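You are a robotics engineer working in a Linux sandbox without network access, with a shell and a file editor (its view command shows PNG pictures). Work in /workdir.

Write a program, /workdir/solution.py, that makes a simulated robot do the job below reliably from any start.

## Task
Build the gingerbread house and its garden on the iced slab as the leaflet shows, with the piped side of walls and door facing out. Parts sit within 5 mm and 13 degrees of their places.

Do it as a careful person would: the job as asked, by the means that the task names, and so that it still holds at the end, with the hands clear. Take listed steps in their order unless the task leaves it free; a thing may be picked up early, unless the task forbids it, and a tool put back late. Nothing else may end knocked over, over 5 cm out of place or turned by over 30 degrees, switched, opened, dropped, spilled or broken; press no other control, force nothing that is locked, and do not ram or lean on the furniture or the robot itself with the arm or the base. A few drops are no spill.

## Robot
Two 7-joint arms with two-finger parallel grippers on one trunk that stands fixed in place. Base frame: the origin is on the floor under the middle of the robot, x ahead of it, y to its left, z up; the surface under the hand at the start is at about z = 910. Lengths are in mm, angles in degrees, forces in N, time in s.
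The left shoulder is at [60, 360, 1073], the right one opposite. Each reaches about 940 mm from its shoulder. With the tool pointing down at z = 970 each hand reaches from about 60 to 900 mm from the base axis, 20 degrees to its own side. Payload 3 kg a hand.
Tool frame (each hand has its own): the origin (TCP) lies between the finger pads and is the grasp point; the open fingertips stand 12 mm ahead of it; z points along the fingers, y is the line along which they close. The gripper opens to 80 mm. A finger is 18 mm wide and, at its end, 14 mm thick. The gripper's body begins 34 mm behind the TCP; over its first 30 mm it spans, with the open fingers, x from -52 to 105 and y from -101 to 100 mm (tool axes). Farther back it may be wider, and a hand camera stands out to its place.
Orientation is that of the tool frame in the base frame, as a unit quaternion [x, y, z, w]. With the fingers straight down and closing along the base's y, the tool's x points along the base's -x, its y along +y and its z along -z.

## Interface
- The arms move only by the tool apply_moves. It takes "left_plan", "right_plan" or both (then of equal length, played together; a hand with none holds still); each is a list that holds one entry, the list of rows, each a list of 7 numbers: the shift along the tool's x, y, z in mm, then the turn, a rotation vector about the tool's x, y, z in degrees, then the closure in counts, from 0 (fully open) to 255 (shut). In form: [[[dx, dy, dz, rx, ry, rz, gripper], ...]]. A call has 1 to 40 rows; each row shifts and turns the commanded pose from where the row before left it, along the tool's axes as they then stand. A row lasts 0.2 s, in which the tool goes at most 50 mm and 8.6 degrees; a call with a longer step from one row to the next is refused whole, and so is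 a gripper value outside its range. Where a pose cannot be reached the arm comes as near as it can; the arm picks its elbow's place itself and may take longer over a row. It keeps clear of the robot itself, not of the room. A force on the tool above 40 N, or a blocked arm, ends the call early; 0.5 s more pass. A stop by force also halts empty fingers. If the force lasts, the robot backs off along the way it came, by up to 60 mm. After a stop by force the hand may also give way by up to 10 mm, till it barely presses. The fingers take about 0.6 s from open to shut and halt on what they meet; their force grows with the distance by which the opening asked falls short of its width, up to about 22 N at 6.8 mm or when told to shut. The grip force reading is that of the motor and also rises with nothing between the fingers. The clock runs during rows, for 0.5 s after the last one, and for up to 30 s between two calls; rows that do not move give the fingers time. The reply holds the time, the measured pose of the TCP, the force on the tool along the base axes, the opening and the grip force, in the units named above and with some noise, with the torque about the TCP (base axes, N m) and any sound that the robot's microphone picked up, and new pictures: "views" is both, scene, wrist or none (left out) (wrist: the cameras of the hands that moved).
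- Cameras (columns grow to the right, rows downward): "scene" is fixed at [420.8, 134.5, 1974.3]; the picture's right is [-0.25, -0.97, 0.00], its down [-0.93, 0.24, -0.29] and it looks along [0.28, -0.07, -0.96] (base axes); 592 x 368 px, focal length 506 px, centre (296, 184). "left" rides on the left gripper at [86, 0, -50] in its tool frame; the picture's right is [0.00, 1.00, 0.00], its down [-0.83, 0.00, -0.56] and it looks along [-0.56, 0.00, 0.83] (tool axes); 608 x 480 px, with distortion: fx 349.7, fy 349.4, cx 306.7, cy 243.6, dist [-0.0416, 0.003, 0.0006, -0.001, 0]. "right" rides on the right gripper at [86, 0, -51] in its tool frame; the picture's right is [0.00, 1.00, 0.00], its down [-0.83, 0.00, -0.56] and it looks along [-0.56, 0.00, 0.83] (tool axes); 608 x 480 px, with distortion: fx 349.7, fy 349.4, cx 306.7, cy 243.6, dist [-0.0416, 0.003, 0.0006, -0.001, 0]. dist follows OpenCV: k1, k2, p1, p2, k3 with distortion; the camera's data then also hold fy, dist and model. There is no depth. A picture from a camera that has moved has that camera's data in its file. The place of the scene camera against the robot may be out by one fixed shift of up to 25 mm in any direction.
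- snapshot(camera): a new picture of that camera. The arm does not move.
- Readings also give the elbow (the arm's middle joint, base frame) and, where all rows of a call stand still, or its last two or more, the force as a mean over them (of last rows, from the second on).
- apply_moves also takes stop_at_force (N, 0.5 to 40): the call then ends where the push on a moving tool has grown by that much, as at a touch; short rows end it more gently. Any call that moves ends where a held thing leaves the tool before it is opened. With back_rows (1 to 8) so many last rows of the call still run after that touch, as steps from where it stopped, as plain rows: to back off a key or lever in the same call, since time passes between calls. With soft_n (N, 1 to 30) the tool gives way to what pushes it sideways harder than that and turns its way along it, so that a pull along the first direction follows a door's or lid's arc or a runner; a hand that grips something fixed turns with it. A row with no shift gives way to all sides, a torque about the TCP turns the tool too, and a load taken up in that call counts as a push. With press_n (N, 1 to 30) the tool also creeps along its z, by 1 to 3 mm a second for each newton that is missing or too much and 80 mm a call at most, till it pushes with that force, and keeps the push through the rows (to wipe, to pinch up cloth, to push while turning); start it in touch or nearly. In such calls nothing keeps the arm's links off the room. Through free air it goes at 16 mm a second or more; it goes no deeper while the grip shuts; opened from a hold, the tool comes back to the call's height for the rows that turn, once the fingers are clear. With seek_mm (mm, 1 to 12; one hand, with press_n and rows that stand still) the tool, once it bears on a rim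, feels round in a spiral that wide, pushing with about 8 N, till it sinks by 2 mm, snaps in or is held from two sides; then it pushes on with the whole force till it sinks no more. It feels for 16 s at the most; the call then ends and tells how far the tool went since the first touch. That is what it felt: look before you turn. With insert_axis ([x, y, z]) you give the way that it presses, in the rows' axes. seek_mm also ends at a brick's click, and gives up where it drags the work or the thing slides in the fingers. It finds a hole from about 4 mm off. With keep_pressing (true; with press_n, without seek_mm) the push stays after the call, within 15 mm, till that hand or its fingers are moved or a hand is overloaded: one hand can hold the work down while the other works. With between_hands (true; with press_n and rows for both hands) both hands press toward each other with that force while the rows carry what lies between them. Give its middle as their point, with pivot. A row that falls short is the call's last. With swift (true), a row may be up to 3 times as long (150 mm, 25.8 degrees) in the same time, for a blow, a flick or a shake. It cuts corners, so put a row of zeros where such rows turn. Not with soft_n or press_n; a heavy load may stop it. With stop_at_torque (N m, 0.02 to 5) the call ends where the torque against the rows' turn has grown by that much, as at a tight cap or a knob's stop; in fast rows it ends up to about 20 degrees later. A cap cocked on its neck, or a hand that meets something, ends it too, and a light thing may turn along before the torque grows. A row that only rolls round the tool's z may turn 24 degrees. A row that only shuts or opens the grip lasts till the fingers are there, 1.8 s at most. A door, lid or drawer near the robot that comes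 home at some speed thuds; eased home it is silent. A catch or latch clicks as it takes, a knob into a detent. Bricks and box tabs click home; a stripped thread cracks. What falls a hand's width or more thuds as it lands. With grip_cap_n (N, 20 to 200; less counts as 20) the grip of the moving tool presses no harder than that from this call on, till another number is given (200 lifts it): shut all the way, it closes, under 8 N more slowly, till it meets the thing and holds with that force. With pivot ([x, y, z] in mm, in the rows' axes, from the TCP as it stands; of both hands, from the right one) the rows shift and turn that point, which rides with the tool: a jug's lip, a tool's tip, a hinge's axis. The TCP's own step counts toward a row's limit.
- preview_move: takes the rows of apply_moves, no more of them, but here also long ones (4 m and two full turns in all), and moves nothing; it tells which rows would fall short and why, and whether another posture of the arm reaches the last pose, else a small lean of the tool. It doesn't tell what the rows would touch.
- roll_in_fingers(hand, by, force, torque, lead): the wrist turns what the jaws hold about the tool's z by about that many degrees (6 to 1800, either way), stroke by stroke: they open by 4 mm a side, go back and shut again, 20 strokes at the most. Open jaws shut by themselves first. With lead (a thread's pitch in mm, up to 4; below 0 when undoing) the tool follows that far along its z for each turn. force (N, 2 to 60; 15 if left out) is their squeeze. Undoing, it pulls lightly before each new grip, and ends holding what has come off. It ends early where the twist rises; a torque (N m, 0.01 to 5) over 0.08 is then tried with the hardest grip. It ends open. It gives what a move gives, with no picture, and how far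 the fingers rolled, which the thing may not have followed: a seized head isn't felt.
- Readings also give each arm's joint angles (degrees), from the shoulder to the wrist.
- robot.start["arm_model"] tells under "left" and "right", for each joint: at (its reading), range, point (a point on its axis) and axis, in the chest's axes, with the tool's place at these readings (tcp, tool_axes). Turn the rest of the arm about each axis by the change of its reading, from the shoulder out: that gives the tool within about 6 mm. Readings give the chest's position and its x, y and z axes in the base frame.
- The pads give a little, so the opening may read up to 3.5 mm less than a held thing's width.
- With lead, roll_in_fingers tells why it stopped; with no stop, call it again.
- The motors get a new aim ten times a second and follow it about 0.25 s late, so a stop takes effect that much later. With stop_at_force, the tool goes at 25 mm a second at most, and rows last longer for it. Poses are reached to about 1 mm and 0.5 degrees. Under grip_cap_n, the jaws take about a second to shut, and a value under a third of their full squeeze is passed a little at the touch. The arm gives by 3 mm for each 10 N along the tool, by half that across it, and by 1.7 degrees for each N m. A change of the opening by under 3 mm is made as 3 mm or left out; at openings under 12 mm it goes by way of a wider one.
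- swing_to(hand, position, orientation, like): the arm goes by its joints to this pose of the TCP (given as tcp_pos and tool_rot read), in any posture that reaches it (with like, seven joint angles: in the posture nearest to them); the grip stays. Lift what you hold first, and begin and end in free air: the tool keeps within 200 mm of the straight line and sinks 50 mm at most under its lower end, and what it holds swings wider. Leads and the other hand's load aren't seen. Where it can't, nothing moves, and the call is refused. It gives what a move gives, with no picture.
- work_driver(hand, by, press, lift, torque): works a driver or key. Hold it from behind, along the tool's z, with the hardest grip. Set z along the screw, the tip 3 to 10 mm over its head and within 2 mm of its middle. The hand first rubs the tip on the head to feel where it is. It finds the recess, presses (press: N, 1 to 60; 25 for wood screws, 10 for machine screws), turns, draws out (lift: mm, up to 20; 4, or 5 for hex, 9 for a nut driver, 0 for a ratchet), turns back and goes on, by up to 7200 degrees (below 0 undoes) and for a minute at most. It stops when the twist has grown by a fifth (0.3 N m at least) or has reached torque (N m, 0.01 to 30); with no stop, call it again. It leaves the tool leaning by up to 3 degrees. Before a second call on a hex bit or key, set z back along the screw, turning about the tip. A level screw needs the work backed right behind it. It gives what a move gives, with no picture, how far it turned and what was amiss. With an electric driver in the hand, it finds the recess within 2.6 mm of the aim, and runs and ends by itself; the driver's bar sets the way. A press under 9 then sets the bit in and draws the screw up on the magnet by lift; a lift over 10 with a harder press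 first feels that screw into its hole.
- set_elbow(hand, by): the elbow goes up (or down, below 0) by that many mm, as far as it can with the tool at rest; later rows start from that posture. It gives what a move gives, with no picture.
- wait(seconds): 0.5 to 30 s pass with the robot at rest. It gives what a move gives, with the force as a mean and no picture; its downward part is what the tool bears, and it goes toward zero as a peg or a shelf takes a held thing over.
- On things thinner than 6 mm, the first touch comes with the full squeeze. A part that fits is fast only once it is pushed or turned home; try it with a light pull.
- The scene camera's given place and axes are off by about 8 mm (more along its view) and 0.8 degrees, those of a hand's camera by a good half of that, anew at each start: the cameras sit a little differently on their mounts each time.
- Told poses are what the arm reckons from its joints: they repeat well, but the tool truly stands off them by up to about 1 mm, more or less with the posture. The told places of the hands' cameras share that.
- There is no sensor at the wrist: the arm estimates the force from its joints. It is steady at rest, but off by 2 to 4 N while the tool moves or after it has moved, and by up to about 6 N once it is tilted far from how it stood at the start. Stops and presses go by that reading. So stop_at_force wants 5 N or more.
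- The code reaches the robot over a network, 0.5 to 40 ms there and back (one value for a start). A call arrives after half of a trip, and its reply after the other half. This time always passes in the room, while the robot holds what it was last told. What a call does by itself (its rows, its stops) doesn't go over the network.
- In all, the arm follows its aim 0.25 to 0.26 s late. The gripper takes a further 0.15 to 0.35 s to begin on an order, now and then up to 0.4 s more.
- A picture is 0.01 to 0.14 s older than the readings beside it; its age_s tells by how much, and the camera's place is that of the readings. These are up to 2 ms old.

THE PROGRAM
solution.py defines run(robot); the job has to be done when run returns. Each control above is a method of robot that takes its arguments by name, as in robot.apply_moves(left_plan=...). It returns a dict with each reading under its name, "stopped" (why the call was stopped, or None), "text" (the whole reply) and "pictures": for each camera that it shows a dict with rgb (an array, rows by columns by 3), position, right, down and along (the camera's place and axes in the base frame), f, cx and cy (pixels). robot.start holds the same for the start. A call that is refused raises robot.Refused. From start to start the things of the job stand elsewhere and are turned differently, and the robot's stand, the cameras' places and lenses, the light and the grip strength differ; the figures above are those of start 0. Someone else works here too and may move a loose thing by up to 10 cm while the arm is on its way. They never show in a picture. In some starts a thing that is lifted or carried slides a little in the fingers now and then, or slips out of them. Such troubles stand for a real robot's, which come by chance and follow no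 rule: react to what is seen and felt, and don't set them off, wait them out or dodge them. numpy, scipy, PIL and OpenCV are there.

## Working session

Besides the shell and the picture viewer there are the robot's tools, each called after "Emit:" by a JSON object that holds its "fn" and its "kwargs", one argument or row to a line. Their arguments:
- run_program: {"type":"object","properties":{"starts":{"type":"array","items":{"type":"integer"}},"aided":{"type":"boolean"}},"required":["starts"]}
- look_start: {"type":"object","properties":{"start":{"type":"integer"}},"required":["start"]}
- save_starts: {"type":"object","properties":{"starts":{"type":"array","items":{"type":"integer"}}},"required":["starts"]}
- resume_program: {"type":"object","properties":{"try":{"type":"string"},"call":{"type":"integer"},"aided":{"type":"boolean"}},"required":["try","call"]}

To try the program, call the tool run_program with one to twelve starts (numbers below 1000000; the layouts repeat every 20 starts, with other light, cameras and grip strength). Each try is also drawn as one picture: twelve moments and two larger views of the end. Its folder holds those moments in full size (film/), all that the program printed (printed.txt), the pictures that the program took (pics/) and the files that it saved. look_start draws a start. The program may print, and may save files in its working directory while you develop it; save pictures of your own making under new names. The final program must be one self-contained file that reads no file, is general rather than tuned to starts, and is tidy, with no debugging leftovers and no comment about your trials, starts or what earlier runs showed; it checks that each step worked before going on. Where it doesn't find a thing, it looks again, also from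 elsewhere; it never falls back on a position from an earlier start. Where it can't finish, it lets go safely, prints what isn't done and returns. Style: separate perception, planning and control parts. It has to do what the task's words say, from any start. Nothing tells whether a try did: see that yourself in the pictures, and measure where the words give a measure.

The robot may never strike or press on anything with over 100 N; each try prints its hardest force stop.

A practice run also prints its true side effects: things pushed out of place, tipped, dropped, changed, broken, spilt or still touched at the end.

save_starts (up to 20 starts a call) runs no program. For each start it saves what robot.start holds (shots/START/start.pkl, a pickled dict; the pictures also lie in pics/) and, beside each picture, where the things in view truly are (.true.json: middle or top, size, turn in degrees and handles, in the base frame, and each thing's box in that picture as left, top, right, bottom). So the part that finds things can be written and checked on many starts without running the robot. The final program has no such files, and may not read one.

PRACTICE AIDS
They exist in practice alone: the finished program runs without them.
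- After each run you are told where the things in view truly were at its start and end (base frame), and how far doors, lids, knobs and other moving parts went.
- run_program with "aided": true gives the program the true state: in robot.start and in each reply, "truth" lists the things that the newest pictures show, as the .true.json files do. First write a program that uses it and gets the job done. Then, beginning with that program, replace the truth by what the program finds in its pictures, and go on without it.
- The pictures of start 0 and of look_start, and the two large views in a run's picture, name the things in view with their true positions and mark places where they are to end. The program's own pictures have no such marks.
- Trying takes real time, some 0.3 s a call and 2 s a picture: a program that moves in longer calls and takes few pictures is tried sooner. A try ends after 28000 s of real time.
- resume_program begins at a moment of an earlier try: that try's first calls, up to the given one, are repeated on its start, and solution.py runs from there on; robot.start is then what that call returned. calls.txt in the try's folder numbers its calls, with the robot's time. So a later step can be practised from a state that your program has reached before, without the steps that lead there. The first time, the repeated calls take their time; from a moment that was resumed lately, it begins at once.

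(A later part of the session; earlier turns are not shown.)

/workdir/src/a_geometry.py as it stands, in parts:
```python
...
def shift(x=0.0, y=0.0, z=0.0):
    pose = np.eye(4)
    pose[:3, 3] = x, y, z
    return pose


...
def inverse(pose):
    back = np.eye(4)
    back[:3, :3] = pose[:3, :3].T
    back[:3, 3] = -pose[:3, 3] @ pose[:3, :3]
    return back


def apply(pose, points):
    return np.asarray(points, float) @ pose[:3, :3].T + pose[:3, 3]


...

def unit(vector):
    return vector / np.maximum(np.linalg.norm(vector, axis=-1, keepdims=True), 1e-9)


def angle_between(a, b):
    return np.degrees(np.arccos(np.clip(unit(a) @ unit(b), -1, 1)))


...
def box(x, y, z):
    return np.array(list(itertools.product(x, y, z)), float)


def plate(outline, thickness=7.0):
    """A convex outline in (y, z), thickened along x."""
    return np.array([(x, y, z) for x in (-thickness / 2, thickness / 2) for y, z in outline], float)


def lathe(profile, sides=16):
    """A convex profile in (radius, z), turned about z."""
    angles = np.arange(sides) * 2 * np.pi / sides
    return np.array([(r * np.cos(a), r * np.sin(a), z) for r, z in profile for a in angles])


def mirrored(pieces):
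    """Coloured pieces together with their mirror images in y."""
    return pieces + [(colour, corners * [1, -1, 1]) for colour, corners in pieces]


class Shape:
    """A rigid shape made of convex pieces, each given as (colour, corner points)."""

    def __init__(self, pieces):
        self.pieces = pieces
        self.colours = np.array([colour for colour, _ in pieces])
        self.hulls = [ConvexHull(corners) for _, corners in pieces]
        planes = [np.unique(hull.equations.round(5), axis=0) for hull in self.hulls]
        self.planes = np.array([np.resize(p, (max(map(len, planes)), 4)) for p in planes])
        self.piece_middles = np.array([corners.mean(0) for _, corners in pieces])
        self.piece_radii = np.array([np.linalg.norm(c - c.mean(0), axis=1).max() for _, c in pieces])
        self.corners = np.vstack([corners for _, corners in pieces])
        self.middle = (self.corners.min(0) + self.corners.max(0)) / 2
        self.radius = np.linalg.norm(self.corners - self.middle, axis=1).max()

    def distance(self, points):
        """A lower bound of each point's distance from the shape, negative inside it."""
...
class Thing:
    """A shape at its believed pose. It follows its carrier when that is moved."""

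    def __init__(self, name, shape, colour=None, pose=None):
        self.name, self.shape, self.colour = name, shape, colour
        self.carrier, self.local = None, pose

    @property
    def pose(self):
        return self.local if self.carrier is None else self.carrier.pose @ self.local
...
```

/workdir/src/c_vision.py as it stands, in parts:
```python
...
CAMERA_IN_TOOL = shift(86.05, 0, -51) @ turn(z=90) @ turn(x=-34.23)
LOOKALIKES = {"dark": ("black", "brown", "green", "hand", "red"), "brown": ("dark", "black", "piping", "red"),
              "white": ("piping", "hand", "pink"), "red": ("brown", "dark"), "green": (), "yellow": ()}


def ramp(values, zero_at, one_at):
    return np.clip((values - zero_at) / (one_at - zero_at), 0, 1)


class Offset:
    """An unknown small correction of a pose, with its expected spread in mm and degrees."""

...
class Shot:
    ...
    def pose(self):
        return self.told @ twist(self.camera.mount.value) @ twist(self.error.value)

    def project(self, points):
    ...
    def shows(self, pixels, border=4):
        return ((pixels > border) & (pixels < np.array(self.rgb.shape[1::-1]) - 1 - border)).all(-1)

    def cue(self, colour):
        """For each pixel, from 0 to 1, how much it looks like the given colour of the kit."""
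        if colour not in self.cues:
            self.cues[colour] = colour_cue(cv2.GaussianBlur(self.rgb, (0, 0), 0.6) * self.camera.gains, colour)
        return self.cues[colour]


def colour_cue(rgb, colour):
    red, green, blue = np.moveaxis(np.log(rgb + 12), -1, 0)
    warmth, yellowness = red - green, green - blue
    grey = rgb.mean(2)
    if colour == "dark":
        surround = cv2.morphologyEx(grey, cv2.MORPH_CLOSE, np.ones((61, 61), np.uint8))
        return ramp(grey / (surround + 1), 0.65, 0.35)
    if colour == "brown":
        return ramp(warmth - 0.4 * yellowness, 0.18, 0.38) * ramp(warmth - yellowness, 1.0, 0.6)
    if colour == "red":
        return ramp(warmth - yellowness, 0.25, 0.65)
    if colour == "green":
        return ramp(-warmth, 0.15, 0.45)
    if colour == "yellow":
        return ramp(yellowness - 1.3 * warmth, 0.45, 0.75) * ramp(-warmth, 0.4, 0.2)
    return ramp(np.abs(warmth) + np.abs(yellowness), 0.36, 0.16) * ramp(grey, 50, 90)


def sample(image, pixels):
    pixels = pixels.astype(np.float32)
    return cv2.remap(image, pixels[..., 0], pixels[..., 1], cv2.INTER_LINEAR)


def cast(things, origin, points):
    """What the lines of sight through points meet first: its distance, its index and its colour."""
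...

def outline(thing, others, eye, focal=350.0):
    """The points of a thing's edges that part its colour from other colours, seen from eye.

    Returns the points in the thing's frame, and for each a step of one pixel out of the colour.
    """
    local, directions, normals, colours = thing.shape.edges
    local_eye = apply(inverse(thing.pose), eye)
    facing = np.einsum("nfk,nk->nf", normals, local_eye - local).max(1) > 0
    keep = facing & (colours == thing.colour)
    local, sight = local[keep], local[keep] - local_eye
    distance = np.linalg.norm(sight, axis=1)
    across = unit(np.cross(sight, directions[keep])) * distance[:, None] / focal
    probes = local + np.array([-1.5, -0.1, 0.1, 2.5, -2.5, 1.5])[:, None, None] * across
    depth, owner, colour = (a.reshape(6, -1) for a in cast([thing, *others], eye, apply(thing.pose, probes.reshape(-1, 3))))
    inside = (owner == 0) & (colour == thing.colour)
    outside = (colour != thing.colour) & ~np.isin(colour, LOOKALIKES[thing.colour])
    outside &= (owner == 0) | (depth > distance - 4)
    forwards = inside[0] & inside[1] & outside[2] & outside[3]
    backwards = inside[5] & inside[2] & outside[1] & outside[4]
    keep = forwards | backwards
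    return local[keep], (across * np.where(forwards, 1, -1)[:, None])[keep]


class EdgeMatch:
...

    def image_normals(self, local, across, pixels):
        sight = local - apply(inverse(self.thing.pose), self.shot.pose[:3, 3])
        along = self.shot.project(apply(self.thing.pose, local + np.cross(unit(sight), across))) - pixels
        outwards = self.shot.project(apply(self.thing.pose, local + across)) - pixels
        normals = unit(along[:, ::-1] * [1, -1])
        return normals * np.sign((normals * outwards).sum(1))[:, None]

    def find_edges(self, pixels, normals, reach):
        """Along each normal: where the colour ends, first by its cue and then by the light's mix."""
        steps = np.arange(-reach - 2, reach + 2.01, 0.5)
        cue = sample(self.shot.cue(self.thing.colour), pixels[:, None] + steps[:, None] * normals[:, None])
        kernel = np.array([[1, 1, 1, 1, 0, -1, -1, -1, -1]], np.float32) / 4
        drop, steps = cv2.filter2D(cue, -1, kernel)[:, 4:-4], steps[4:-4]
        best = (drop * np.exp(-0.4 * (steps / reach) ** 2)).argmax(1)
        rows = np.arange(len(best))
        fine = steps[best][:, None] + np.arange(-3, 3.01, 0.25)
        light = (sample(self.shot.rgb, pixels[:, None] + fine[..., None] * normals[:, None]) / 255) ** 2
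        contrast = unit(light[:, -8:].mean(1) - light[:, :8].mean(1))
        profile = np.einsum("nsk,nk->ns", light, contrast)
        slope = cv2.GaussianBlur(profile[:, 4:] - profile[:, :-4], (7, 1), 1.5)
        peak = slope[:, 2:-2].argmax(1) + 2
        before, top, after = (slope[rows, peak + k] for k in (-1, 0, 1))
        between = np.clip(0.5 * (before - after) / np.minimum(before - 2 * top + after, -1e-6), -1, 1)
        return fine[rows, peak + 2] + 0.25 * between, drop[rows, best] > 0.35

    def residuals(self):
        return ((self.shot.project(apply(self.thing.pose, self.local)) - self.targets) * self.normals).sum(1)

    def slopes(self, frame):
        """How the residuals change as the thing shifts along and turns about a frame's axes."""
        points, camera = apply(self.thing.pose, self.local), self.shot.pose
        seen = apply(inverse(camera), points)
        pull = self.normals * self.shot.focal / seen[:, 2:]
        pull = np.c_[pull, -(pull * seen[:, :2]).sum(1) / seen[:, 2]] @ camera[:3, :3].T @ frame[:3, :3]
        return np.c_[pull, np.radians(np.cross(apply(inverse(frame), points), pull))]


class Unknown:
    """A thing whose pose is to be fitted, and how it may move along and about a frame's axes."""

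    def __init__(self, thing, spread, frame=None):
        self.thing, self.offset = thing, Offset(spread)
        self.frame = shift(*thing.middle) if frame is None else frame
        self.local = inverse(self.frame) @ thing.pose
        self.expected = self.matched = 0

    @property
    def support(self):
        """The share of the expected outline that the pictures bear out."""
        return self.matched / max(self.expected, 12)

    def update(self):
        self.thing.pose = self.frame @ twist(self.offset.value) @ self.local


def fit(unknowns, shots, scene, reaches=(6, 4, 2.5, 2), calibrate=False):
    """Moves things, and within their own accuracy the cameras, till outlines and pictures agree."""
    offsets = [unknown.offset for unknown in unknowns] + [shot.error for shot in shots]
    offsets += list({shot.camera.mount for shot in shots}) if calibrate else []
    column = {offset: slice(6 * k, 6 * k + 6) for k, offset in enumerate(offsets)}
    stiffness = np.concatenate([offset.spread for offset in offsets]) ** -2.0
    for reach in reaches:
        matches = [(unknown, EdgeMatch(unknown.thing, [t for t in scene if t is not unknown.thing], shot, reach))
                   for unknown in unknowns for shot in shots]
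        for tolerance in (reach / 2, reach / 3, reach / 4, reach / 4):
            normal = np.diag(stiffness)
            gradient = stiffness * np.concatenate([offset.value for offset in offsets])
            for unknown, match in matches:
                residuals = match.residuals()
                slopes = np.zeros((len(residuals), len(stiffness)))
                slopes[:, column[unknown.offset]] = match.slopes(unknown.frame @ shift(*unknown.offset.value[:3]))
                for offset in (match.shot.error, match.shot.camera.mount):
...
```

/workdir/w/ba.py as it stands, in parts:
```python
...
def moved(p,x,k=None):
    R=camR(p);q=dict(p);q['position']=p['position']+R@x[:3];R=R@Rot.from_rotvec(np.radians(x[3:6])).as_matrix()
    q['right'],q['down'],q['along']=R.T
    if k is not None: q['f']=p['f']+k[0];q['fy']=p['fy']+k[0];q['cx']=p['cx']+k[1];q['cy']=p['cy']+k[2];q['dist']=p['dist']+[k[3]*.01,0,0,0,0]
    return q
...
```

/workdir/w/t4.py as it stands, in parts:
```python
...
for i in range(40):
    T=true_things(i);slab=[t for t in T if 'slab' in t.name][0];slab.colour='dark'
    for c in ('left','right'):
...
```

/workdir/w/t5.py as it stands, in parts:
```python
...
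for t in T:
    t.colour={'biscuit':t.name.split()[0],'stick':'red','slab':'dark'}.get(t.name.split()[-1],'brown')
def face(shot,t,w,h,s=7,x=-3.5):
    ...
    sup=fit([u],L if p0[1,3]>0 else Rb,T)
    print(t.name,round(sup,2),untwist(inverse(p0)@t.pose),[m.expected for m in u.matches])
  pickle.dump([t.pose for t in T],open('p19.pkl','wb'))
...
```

View /workdir/w/a.png

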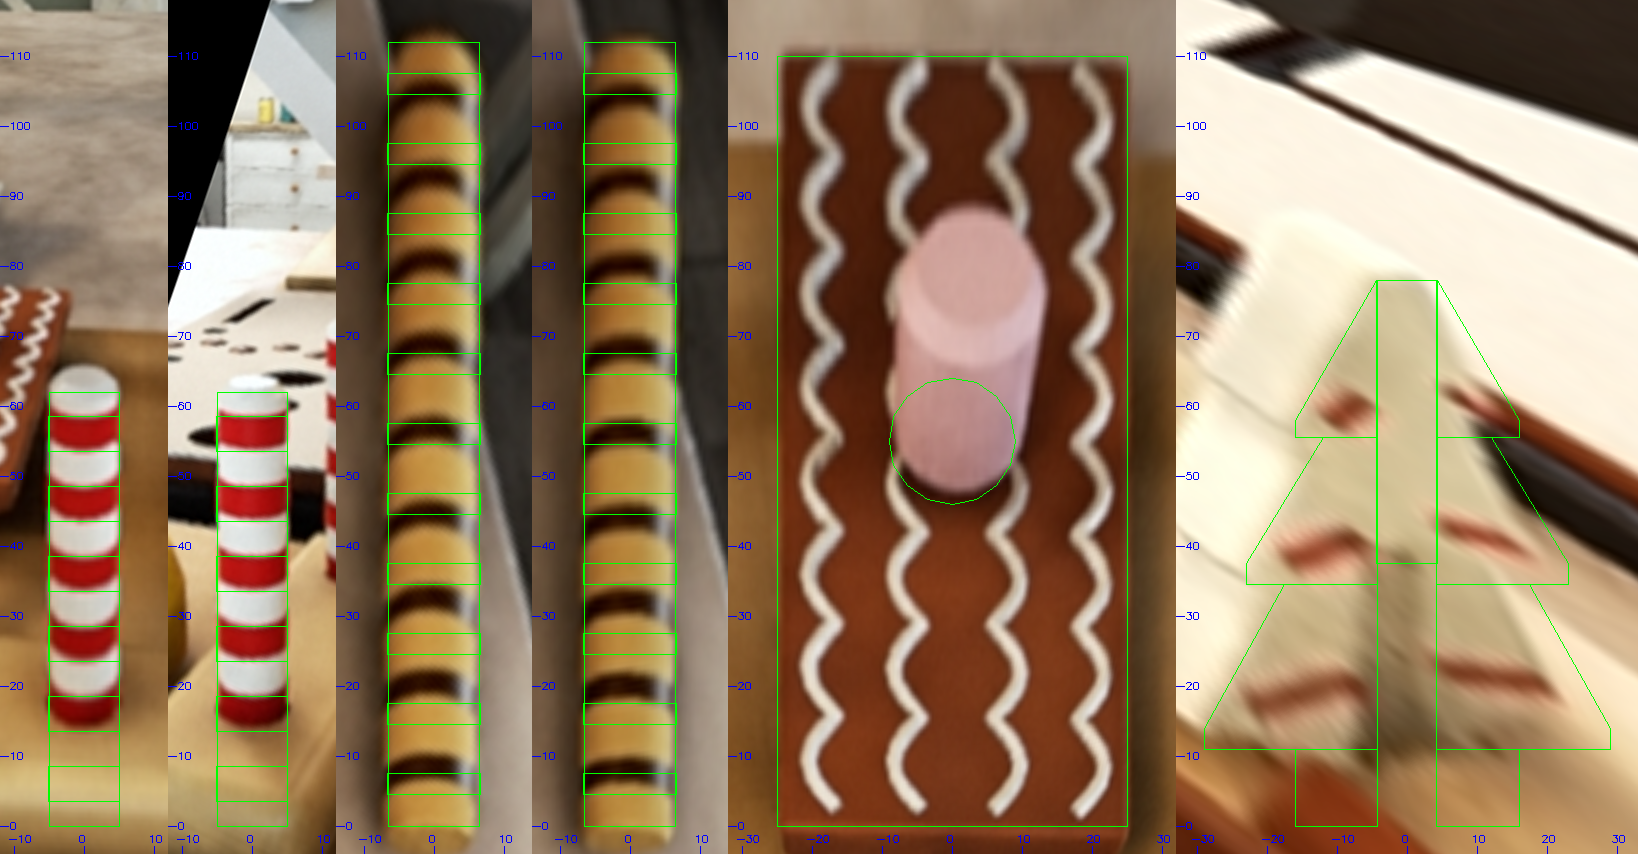

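```bash
cd /workdir; python - <<'E'
s=open('src/a_geometry.py').read()
s=s.replace('''    """A rigid shape made of convex pieces, each given as (colour, corner points)."""

    def __init__(self, pieces):
        self.pieces = pieces
''','''    """A rigid shape made of convex pieces, each given as (colour, corner points).

    Its edges may be rounded by a bevel.
    """

    def __init__(self, pieces, bevel=0.0):
        self.pieces, self.bevel = pieces, bevel
''')
s=s.replace('''    def __init__(self, name, shape, colour=None, pose=None):
        self.name, self.shape, self.colour = name, shape, colour
''','''    def __init__(self, name, shape, colours=(), pose=None):
        self.name, self.shape, self.colours = name, shape, colours
''')
s=s.replace('''    """A shape at its believed pose. It follows its carrier when that is moved."""''','''    """A shape at its believed pose, known by some of its colours. It moves with its carrier."""''')
s=s.replace('''def unit(vector):''','''def about(point, pose):
    """A turn carried out about a point."""
    return shift(*point) @ pose @ shift(*-np.asarray(point))


def dot(a, b):
    return (a * b).sum(-1, keepdims=True)


def unit(vector):''')
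s=s.replace('''    return np.degrees(np.arccos(np.clip(unit(a) @ unit(b), -1, 1)))''','''    return np.degrees(np.arccos(np.clip(dot(unit(a), unit(b))[..., 0], -1, 1)))''')
s=s.replace('''    return np.asarray(points, float) @ pose[:3, :3].T + pose[:3, 3]''','''    """Points moved by a pose, or by each pose of a stack."""
    origin = pose[:3, 3] if pose.ndim == 2 else pose[:, None, :3, 3]
    return np.asarray(points, float) @ np.swapaxes(pose[..., :3, :3], -1, -2) + origin''')
open('src/a_geometry.py','w').write(s)
E
cat > src/b_kit.py <<'E'
# --------------------------------------------------------------------------------------------
# The kit. A flat part's frame lies in the middle of its foot, with the piped face towards -x.
# The slab's frame lies on the icing, in the middle of the house.
# --------------------------------------------------------------------------------------------

TABLE = 910.0
SLAB_HEIGHT = 18.0
SLOT_DEPTH = 8.0


def slot(x, y, size_x, size_y):
    return "dark", box((x - size_x / 2, x + size_x / 2), (y - size_y / 2, y + size_y / 2), (-1, 0))


def spot(x, y, radius):
    return "dark", lathe([(radius, -1), (radius, 0)], 16 if radius > 8 else 12) + [x, y, 0]


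def window(y, z):
    return "piping", box((-4.1, -3), y, z)


def bead(colour, start, end, width=2.2):
    """A line piped on the face between two points in (y, z)."""
    aside = unit(np.subtract(end, start))[::-1] * [width / 2, -width / 2]
    return colour, plate([start - aside, start + aside, end + aside, end - aside], 1.0) - [3.6, 0, 0]


def on_both_faces(pieces):
    return pieces + [(colour, corners * [-1, 1, 1]) for colour, corners in pieces]


def arch(radius, steps):
    return [(radius * np.cos(a), 34 + radius * np.sin(a)) for a in np.linspace(0, np.pi, steps + 1)]


def tree(colour, top, joint):
    """A tree biscuit: two halves with a slit between them, joined between two heights."""
    tiers = [[(16, 0), (16, 10.6)], [(16, 10.6), (29.2, 12.2), (29, 13.8), (17.5, 35)],
             [(17.5, 35), (23.3, 35.7), (23.2, 37.3), (12.3, 55.6)], [(12.3, 55.6), (16.4, 56.4), (16.3, 58), top]]
    halves = [(colour, plate(tier + [(4.25, tier[0][1]), (4.25, tier[-1][1])])) for tier in tiers]
    dashes = [bead("red", (7, 20.3), (23, 17.3)), bead("red", (7, 41.3), (18.3, 38.7)),
              bead("red", (6.8, 61.3), (12, 58.7))]
    return Shape(mirrored(halves + on_both_faces(dashes)) + [(colour, box((-3.5, 3.5), (-4.3, 4.3), joint))], 0.8)


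def banded(colour, radius, length, band_colour, bands, width):
    """A rod along z with coloured bands round it."""
    rings = [(band_colour, lathe([(radius + 0.1, z - width / 2), (radius + 0.1, z + width / 2)], 12)) for z in bands]
    return Shape([(colour, lathe([(radius, 0), (radius, length)], 12))] + rings)


SLAB = Shape(
    [("white", box((-164.5, 79.5), (-130, 130), (-12, -0.02))),
     ("black", box((-166.5, 81.5), (-132, 132), (-SLAB_HEIGHT, -12))),
     slot(42, 0, 8.5, 105.5), slot(-42, 0, 8.5, 105.5), slot(-53.5, 0, 8.5, 33.5), slot(10, -86, 23.5, 23.5),
     slot(-80, 94, 8.5, 33.5), slot(-80, 94, 33.5, 8.5)]
    + mirrored([slot(0, 46, 84, 8.5), slot(-149, 74, 8.5, 61.5), spot(-149, 26, 5.75)])
    + [spot(-97, y, 11.9) for y in (-40, -75, -110)]
    + [spot(-67 - 15 * k, 4 if k % 2 else -4, 5.95) for k in range(7)])
GABLE = Shape(mirrored([
    ("brown", plate([(0, 0), (52, 0), (52, 58.3), (7, 93), (0, 86)])),
    ("brown", plate([(52, 46.5), (62.8, 56.5), (57.8, 66), (55.5, 66.3), (50.5, 59.5)])),
    window((25.4, 43), (23.4, 45))]), 0.9)
SIDE_WALL = Shape([("brown", box((-3.5, 3.5), (-37.3, 37.3), (0, 56)))]
                  + mirrored([window((7.3, 27), (21.3, 43))]), 0.9)
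DOOR = Shape([("brown", plate([(16, 0), (-16, 0)] + arch(16, 8)))]
             + [bead("piping", *ends) for ends in itertools.pairwise([(12.2, 9), *arch(12.2, 6), (-12.2, 9)])], 0.9)
FENCE = Shape([("brown", box((-3.5, 3.5), (-30, 30), (0, 30)))]
              + [("brown", plate([(y - 6, 30), (y + 6, 30), (y, 38)])) for y in range(-24, 25, 12)]
              + on_both_faces([bead("piping", (y, 10.5), (y, 32)) for y in range(-24, 25, 12)]
                              + [bead("piping", (-27, 20), (27, 20))]), 0.5)
GREEN_TREE = tree("green", (7.5, 69), (0, 36.5))
WHITE_TREE = tree("white", (4.3, 78), (37.5, 78))
CHIMNEY = Shape([("brown", box((-11, 11), (-11, 11), (0, 102))), ("white", box((-11, 11), (-11, 11), (102, 110)))], 0.9)
ROOF = Shape([("brown", box((-55, 55), (-25, 25), (0, 7))), ("pink", lathe([(8.8, 6), (8.8, 22), (7, 24)]))], 0.9)
STICK = banded("white", 5, 62, "red", np.arange(6) * 10 + 6, 5)
WAFER = banded("wood", 6.5, 112, "chocolate", np.arange(9) * 12 + 8, 3.6)
GUMDROPS = {colour: Shape([(colour, lathe([(11, 0), (11, 3), (10, 18), (6.5, 25)]))])
            for colour in ("red", "green", "yellow")}

RACK = Shape([("wood", box((-256, 30), (-192, 73), (-12, 8)))])
BOARD = Shape([("wood", box((-113, 177), (-44, 225), (-12, 0))), ("wood", box((-15, 15), (110, 203), (0, 14))),
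               ("wood", box((48, 168), (-13, 13), (0, 12)))])
BACKDROP = Shape([("white", np.vstack([box((110, 500), (-290, 290), (-SLAB_HEIGHT,)),
                                       box((270, 500), (-290, 290), (230,))]))])


@functools.lru_cache(maxsize=None)
def hand_shape(gap):
    """The gripper, its camera and the wrist in the tool frame, at a given opening."""
    y = gap / 2
    fingers = mirrored([
        ("hand", box((-9, 9), (y, y + 14), (-6, 12))),
        ("hand", np.vstack([box((-9, 9), (y, y + 14), (-6,)), box((-10.5, 10.5), (y + 8, y + 26), (-24, -36))]))])
    camera = [(x, y, z) for x, z in ((70, -70), (82, -87), (107, -70), (95, -52)) for y in (-19, 19)]
    return Shape(fingers + [("hand", corners) for corners in (
        np.vstack([box((-18, 18), (-98, 98), (-34,)), box((-23, 23), (-102, 102), (-45, -110))]),
        box((-52, -20), (-19, 19), (-46, -88)),
        np.array(camera, float),
        np.vstack([box((20,), (-7, 7), (-92, -104)), box((80,), (-7, 7), (-70, -82))]),
        lathe([(48, -100), (48, -260)], 8))])


E
python - <<'E'
s=open('/workdir/src/c_vision.py').read()
s=s.replace('''LOOKALIKES = {"dark": ("black", "brown", "green", "hand", "red"), "brown": ("dark", "black", "piping", "red"),
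              "white": ("piping", "hand", "pink"), "red": ("brown", "dark"), "green": (), "yellow": ()}
''','''LOOKALIKES = {
    "dark": ("black", "brown", "chocolate", "green", "hand", "red"),
    "chocolate": ("black", "brown", "dark", "hand"),
    "brown": ("black", "chocolate", "dark", "piping", "red"),
    "piping": ("", "black", "dark", "green", "hand", "pink", "white", "wood", "yellow"),
    "white": ("", "hand", "pink", "piping"),
    "wood": ("brown", "chocolate", "green", "yellow"),
    "pink": ("", "red", "white"),
    "red": ("dark",), "green": (), "yellow": ("piping",)}
''')
a=s.index('    grey = rgb.mean(2)');b=s.index('def sample')
s=s[:a]+'''    grey = rgb.mean(2)
    if colour in ("dark", "chocolate"):
        surround = cv2.morphologyEx(grey, cv2.MORPH_CLOSE, np.ones((61, 61) if colour == "dark" else (15, 15), np.uint8))
        return ramp(grey / (surround + 1), 0.65, 0.35) if colour == "dark" else ramp(grey / (surround + 1), 0.8, 0.5)
    if colour in ("brown", "piping"):
        brown = ramp(warmth - 0.4 * yellowness, 0.18, 0.38) * ramp(warmth - yellowness, 1.0, 0.6)
        return brown if colour == "brown" else 1 - brown
    if colour == "red":
        return ramp(warmth - yellowness, 0.25, 0.65)
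    if colour == "green":
        return ramp(-warmth, 0.15, 0.45)
    if colour == "yellow":
        return ramp(yellowness - 1.3 * warmth, 0.45, 0.75) * ramp(-warmth, 0.4, 0.2)
    if colour == "wood":
        return ramp(yellowness - 0.3 * warmth, 0.14, 0.28)
    if colour == "pink":
        return ramp(warmth - yellowness, 0.12, 0.25) * ramp(yellowness, 0.15, 0.0)
    return ramp(np.abs(warmth) + np.abs(yellowness), 0.36, 0.16) * ramp(grey, 50, 90)


'''+s[b:]
a=s.index('def outline');b=s.index('    def image_normals')
s=s[:a]+'''def outline(thing, colour, others, eye, focal=350.0):
    """The points of a thing's edges that part one of its colours from other colours, seen from eye.

    Returns the points in the thing's frame, and for each a step of one pixel out of the colour.
    """
    local, directions, normals, colours = thing.shape.edges
    local_eye = apply(inverse(thing.pose), eye)
    keep = (np.einsum("nfk,nk->nf", normals, local_eye - local).max(1) > 0) & (colours == colour)
    local, normals, sight = local[keep], normals[keep], local[keep] - local_eye
    distance = np.linalg.norm(sight, axis=1)
    across = unit(np.cross(sight, directions[keep])) * distance[:, None] / focal
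    probes = apply(thing.pose, local + np.array([-1.2, -0.1, 0.1, 2.5, -2.5, 1.2])[:, None, None] * across)
    depth, owner, met = (a.reshape(6, -1) for a in cast([thing, *others], eye, probes.reshape(-1, 3)))
    inside = (owner == 0) & (met == colour)
    outside = ~np.isin(met, (colour, *LOOKALIKES[colour])) & ((owner == 0) | (depth > distance - 4))
    forwards = inside[0] & inside[1] & outside[2] & outside[3]
    backwards = inside[5] & inside[2] & outside[1] & outside[4]
    across = across * np.where(forwards, 1, -1)[:, None]
    rounding = unit(across) - normals.sum(1) / (1 + dot(normals[:, 0], normals[:, 1]))
    on_silhouette = np.where(forwards, owner[2], owner[1]) != 0
    local = local + thing.shape.bevel * on_silhouette[:, None] * dot(rounding, unit(across)) * unit(across)
    return local[forwards | backwards], across[forwards | backwards]


def edge_slopes(points, normals, camera, focal, frame):
    """How far edge points move in a picture as they shift along and turn about a frame's axes."""
    seen = apply(inverse(camera), points)
    pull = normals * focal / seen[:, 2:]
    pull = np.c_[pull, -(pull * seen[:, :2]).sum(1) / seen[:, 2]] @ camera[:3, :3].T @ frame[:3, :3]
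    return np.c_[pull, np.radians(np.cross(apply(inverse(frame), points), pull))]


class EdgeMatch:
    """The outline of one of a thing's colours, paired with the edges that a picture shows near it."""

    def __init__(self, thing, colour, others, shot, reach):
        self.thing, self.colour, self.shot = thing, colour, shot
        local, across = outline(thing, colour, [*others, *shot.hands], shot.pose[:3, 3], shot.focal[0])
        pixels = shot.project(apply(thing.pose, local))
        seen = shot.shows(pixels)
        self.expected = int(seen.sum())
        self.local, self.normals, self.targets = np.zeros((0, 3)), np.zeros((0, 2)), np.zeros((0, 2))
        if self.expected:
            local, pixels = local[seen], pixels[seen]
            normals = self.image_normals(local, across[seen], pixels)
            offsets, found = self.find_edges(pixels, normals, reach)
            self.local, self.normals = local[found], normals[found]
            self.targets = (pixels + normals * offsets[:, None])[found]

'''+s[b:]
s=s.replace('self.shot.cue(self.thing.colour)','self.shot.cue(self.colour)')
a=s.index('    def slopes(self, frame)');b=s.index('class Unknown')
s=s[:a]+'''    def slopes(self, frame):
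        return edge_slopes(apply(self.thing.pose, self.local), self.normals, self.shot.pose, self.shot.focal, frame)


'''+s[b:]
s=s.replace('''        matches = [(unknown, EdgeMatch(unknown.thing, [t for t in scene if t is not unknown.thing], shot, reach))
                   for unknown in unknowns for shot in shots]''','''        matches = [(unknown, EdgeMatch(unknown.thing, colour, [t for t in scene if t is not unknown.thing], shot, reach))
                   for unknown in unknowns for colour in unknown.thing.colours for shot in shots]''')
open('/workdir/src/c_vision.py','w').write(s)
E
cd w; sed -i "s/slab.colour='dark'/slab.colours=('dark',)/" t3.py t4.py; python - <<'E'
s=open('t5.py').read()
s=s.replace("""    t.colour={'biscuit':t.name.split()[0],'stick':'red','slab':'dark'}.get(t.name.split()[-1],'brown')""","""    t.colours={'biscuit':(t.name.split()[0],'red'),'stick':('red',),'slab':('dark',),'panel':('brown','pink')}.get(t.name.split()[-1],('brown','piping'))""")
s=s.replace("[m.expected for m in u.matches])","{c:(sum(m.expected for m in u.matches if m.colour==c),np.round(np.percentile(np.concatenate([m.residuals() for m in u.matches if m.colour==c]),[15,50,85]),2)) for c in t.colours})")
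open('t5.py','w').write(s)
E
time python t5.py
```

```text
plain gable wall 0.78 [-0.28  0.6   0.96  0.13  0.1   0.06] {'brown': (972, array([-0.55, -0.01,  0.35])), 'piping': (61, array([-0.67,  0.24,  1.  ]))}
star gable wall 0.8 [ 0.52 -0.    0.66 -0.   -0.03  0.01] {'brown': (840, array([-0.68,  0.01,  0.33])), 'piping': (169, array([-0.11,  0.11,  0.39]))}
gingerbread side wall 0.94 [-0.16  0.62 -0.36  0.12  0.04 -0.03] {'brown': (623, array([-0.19,  0.08,  0.34])), 'piping': (155, array([-0.13,  0.06,  0.48]))}
gingerbread roof panel 0.61 [ 0.16  1.51  0.33 -0.66  0.27  0.42] {'brown': (602, array([-0.21,  0.06,  0.5 ])), 'pink': (87, array([-0.72, -0.25,  0.24]))}
gingerbread fence 0.92 [ 0.82  0.51  0.85 -0.01  0.07  0.05] {'brown': (503, array([-0.36, -0.  ,  0.26])), 'piping': (481, array([-0.11,  0.12,  0.42]))}
peppermint stick 0.89 [-0.62  0.98  0.61  0.13  0.09 -4.02] {'red': (269, array([-0.3 , -0.11,  0.06]))}
gingerbread side wall 0.96 [ 0.1  -0.05 -0.07  0.02 -0.04 -0.02] {'brown': (604, array([-0.25,  0.07,  0.34])), 'piping': (180, array([-0.2 ,  0.07,  0.39]))}
gingerbread roof panel 0.8 [ 0.51  1.75 -0.01 -0.48  0.07  0.23] {'brown': (727, array([-0.16,  0.08,  0.44])), 'pink': (126, array([-1.03, -0.24,  0.2 ]))}
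gingerbread fence 0.93 [-0.08  0.1   0.87  0.    0.46  0.11] {'brown': (486, array([-0.29, -0.02,  0.14])), 'piping': (550, array([-0.1 ,  0.12,  0.5 ]))}
peppermint stick 0.8 [-0.67  1.14  0.45 -0.14 -0.05 -1.21] {'red': (246, array([-0.38, -0.12,  0.11]))}
chocolate door 0.76 [-0.42  0.08  0.17 -0.17  0.27 -0.52] {'brown': (417, array([-0.27,  0.03,  0.27])), 'piping': (164, array([-0.01,  0.34,  0.96]))}
green tree biscuit 0.71 [ 0.32  0.39  0.06  0.07 -0.08  0.28] {'green': (987, array([-0.64,  0.03,  0.69])), 'red': (260, array([-0.01,  0.44,  0.85]))}
white tree biscuit 0.71 [ 1.17  0.06 -0.58  0.17 -0.42  0.51] {'white': (898, array([-0.14,  0.34,  1.01])), 'red': (352, array([-0.34,  0.08,  0.56]))}
real	0m10.033s
user	0m10.802s
sys	0m0.371s
```

```bash
cd /workdir/w; cat > t7.py <<'E'
from t5 import *
N=lambda s,k=0:[t for t in T if s in t.name][k]
def prof(ts,V,col):
    P=[];R=[]
    for t in ts:
        u=Unknown(t,[1,1,.01,.3,.3,1],t.pose);fit([u],V,T,(4,3,3))
        for m in u.matches:
            if m.colour!=col or not len(m.local): continue
            d=np.linalg.norm(apply(t.pose,m.local)-m.shot.pose[:3,3],axis=1)
            P.append(m.local);R.append(-m.residuals()*d/350)
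    return np.vstack(P),np.concatenate(R)
ims=[]
for ts,V,col in (([N('star'),N('plain')],L,'brown'),([N('green')],L,'green'),([N('white')],L,'white'),([N('door')],L,'brown'),([N('roof',0),N('roof',1)],Rb,'brown')):
    P,R=prof(ts,V,col)
    Q=np.c_[abs(P[:,1]),abs(P[:,0]) if 'roof' in ts[0].name else P[:,2]]
    im=np.full((720,480 if 'star' in ts[0].name else 280,3),255,np.uint8)
    key=np.round(Q/5).astype(int)
    for k in np.unique(key,axis=0):
        s=(key==k).all(1)
        if s.sum()<3: continue
        c=Q[s].mean(0);cv2.putText(im,f'{np.median(R[s]):+.1f}',(int(c[0]*7),int(700-c[1]*7)),0,.45,(0,0,0) if abs(np.median(R[s]))<.3 else (0,0,255))
    ims.append(im)
cv2.imwrite('a.png',np.hstack(ims))
E
python t7.py
```

```text
(no output)
```

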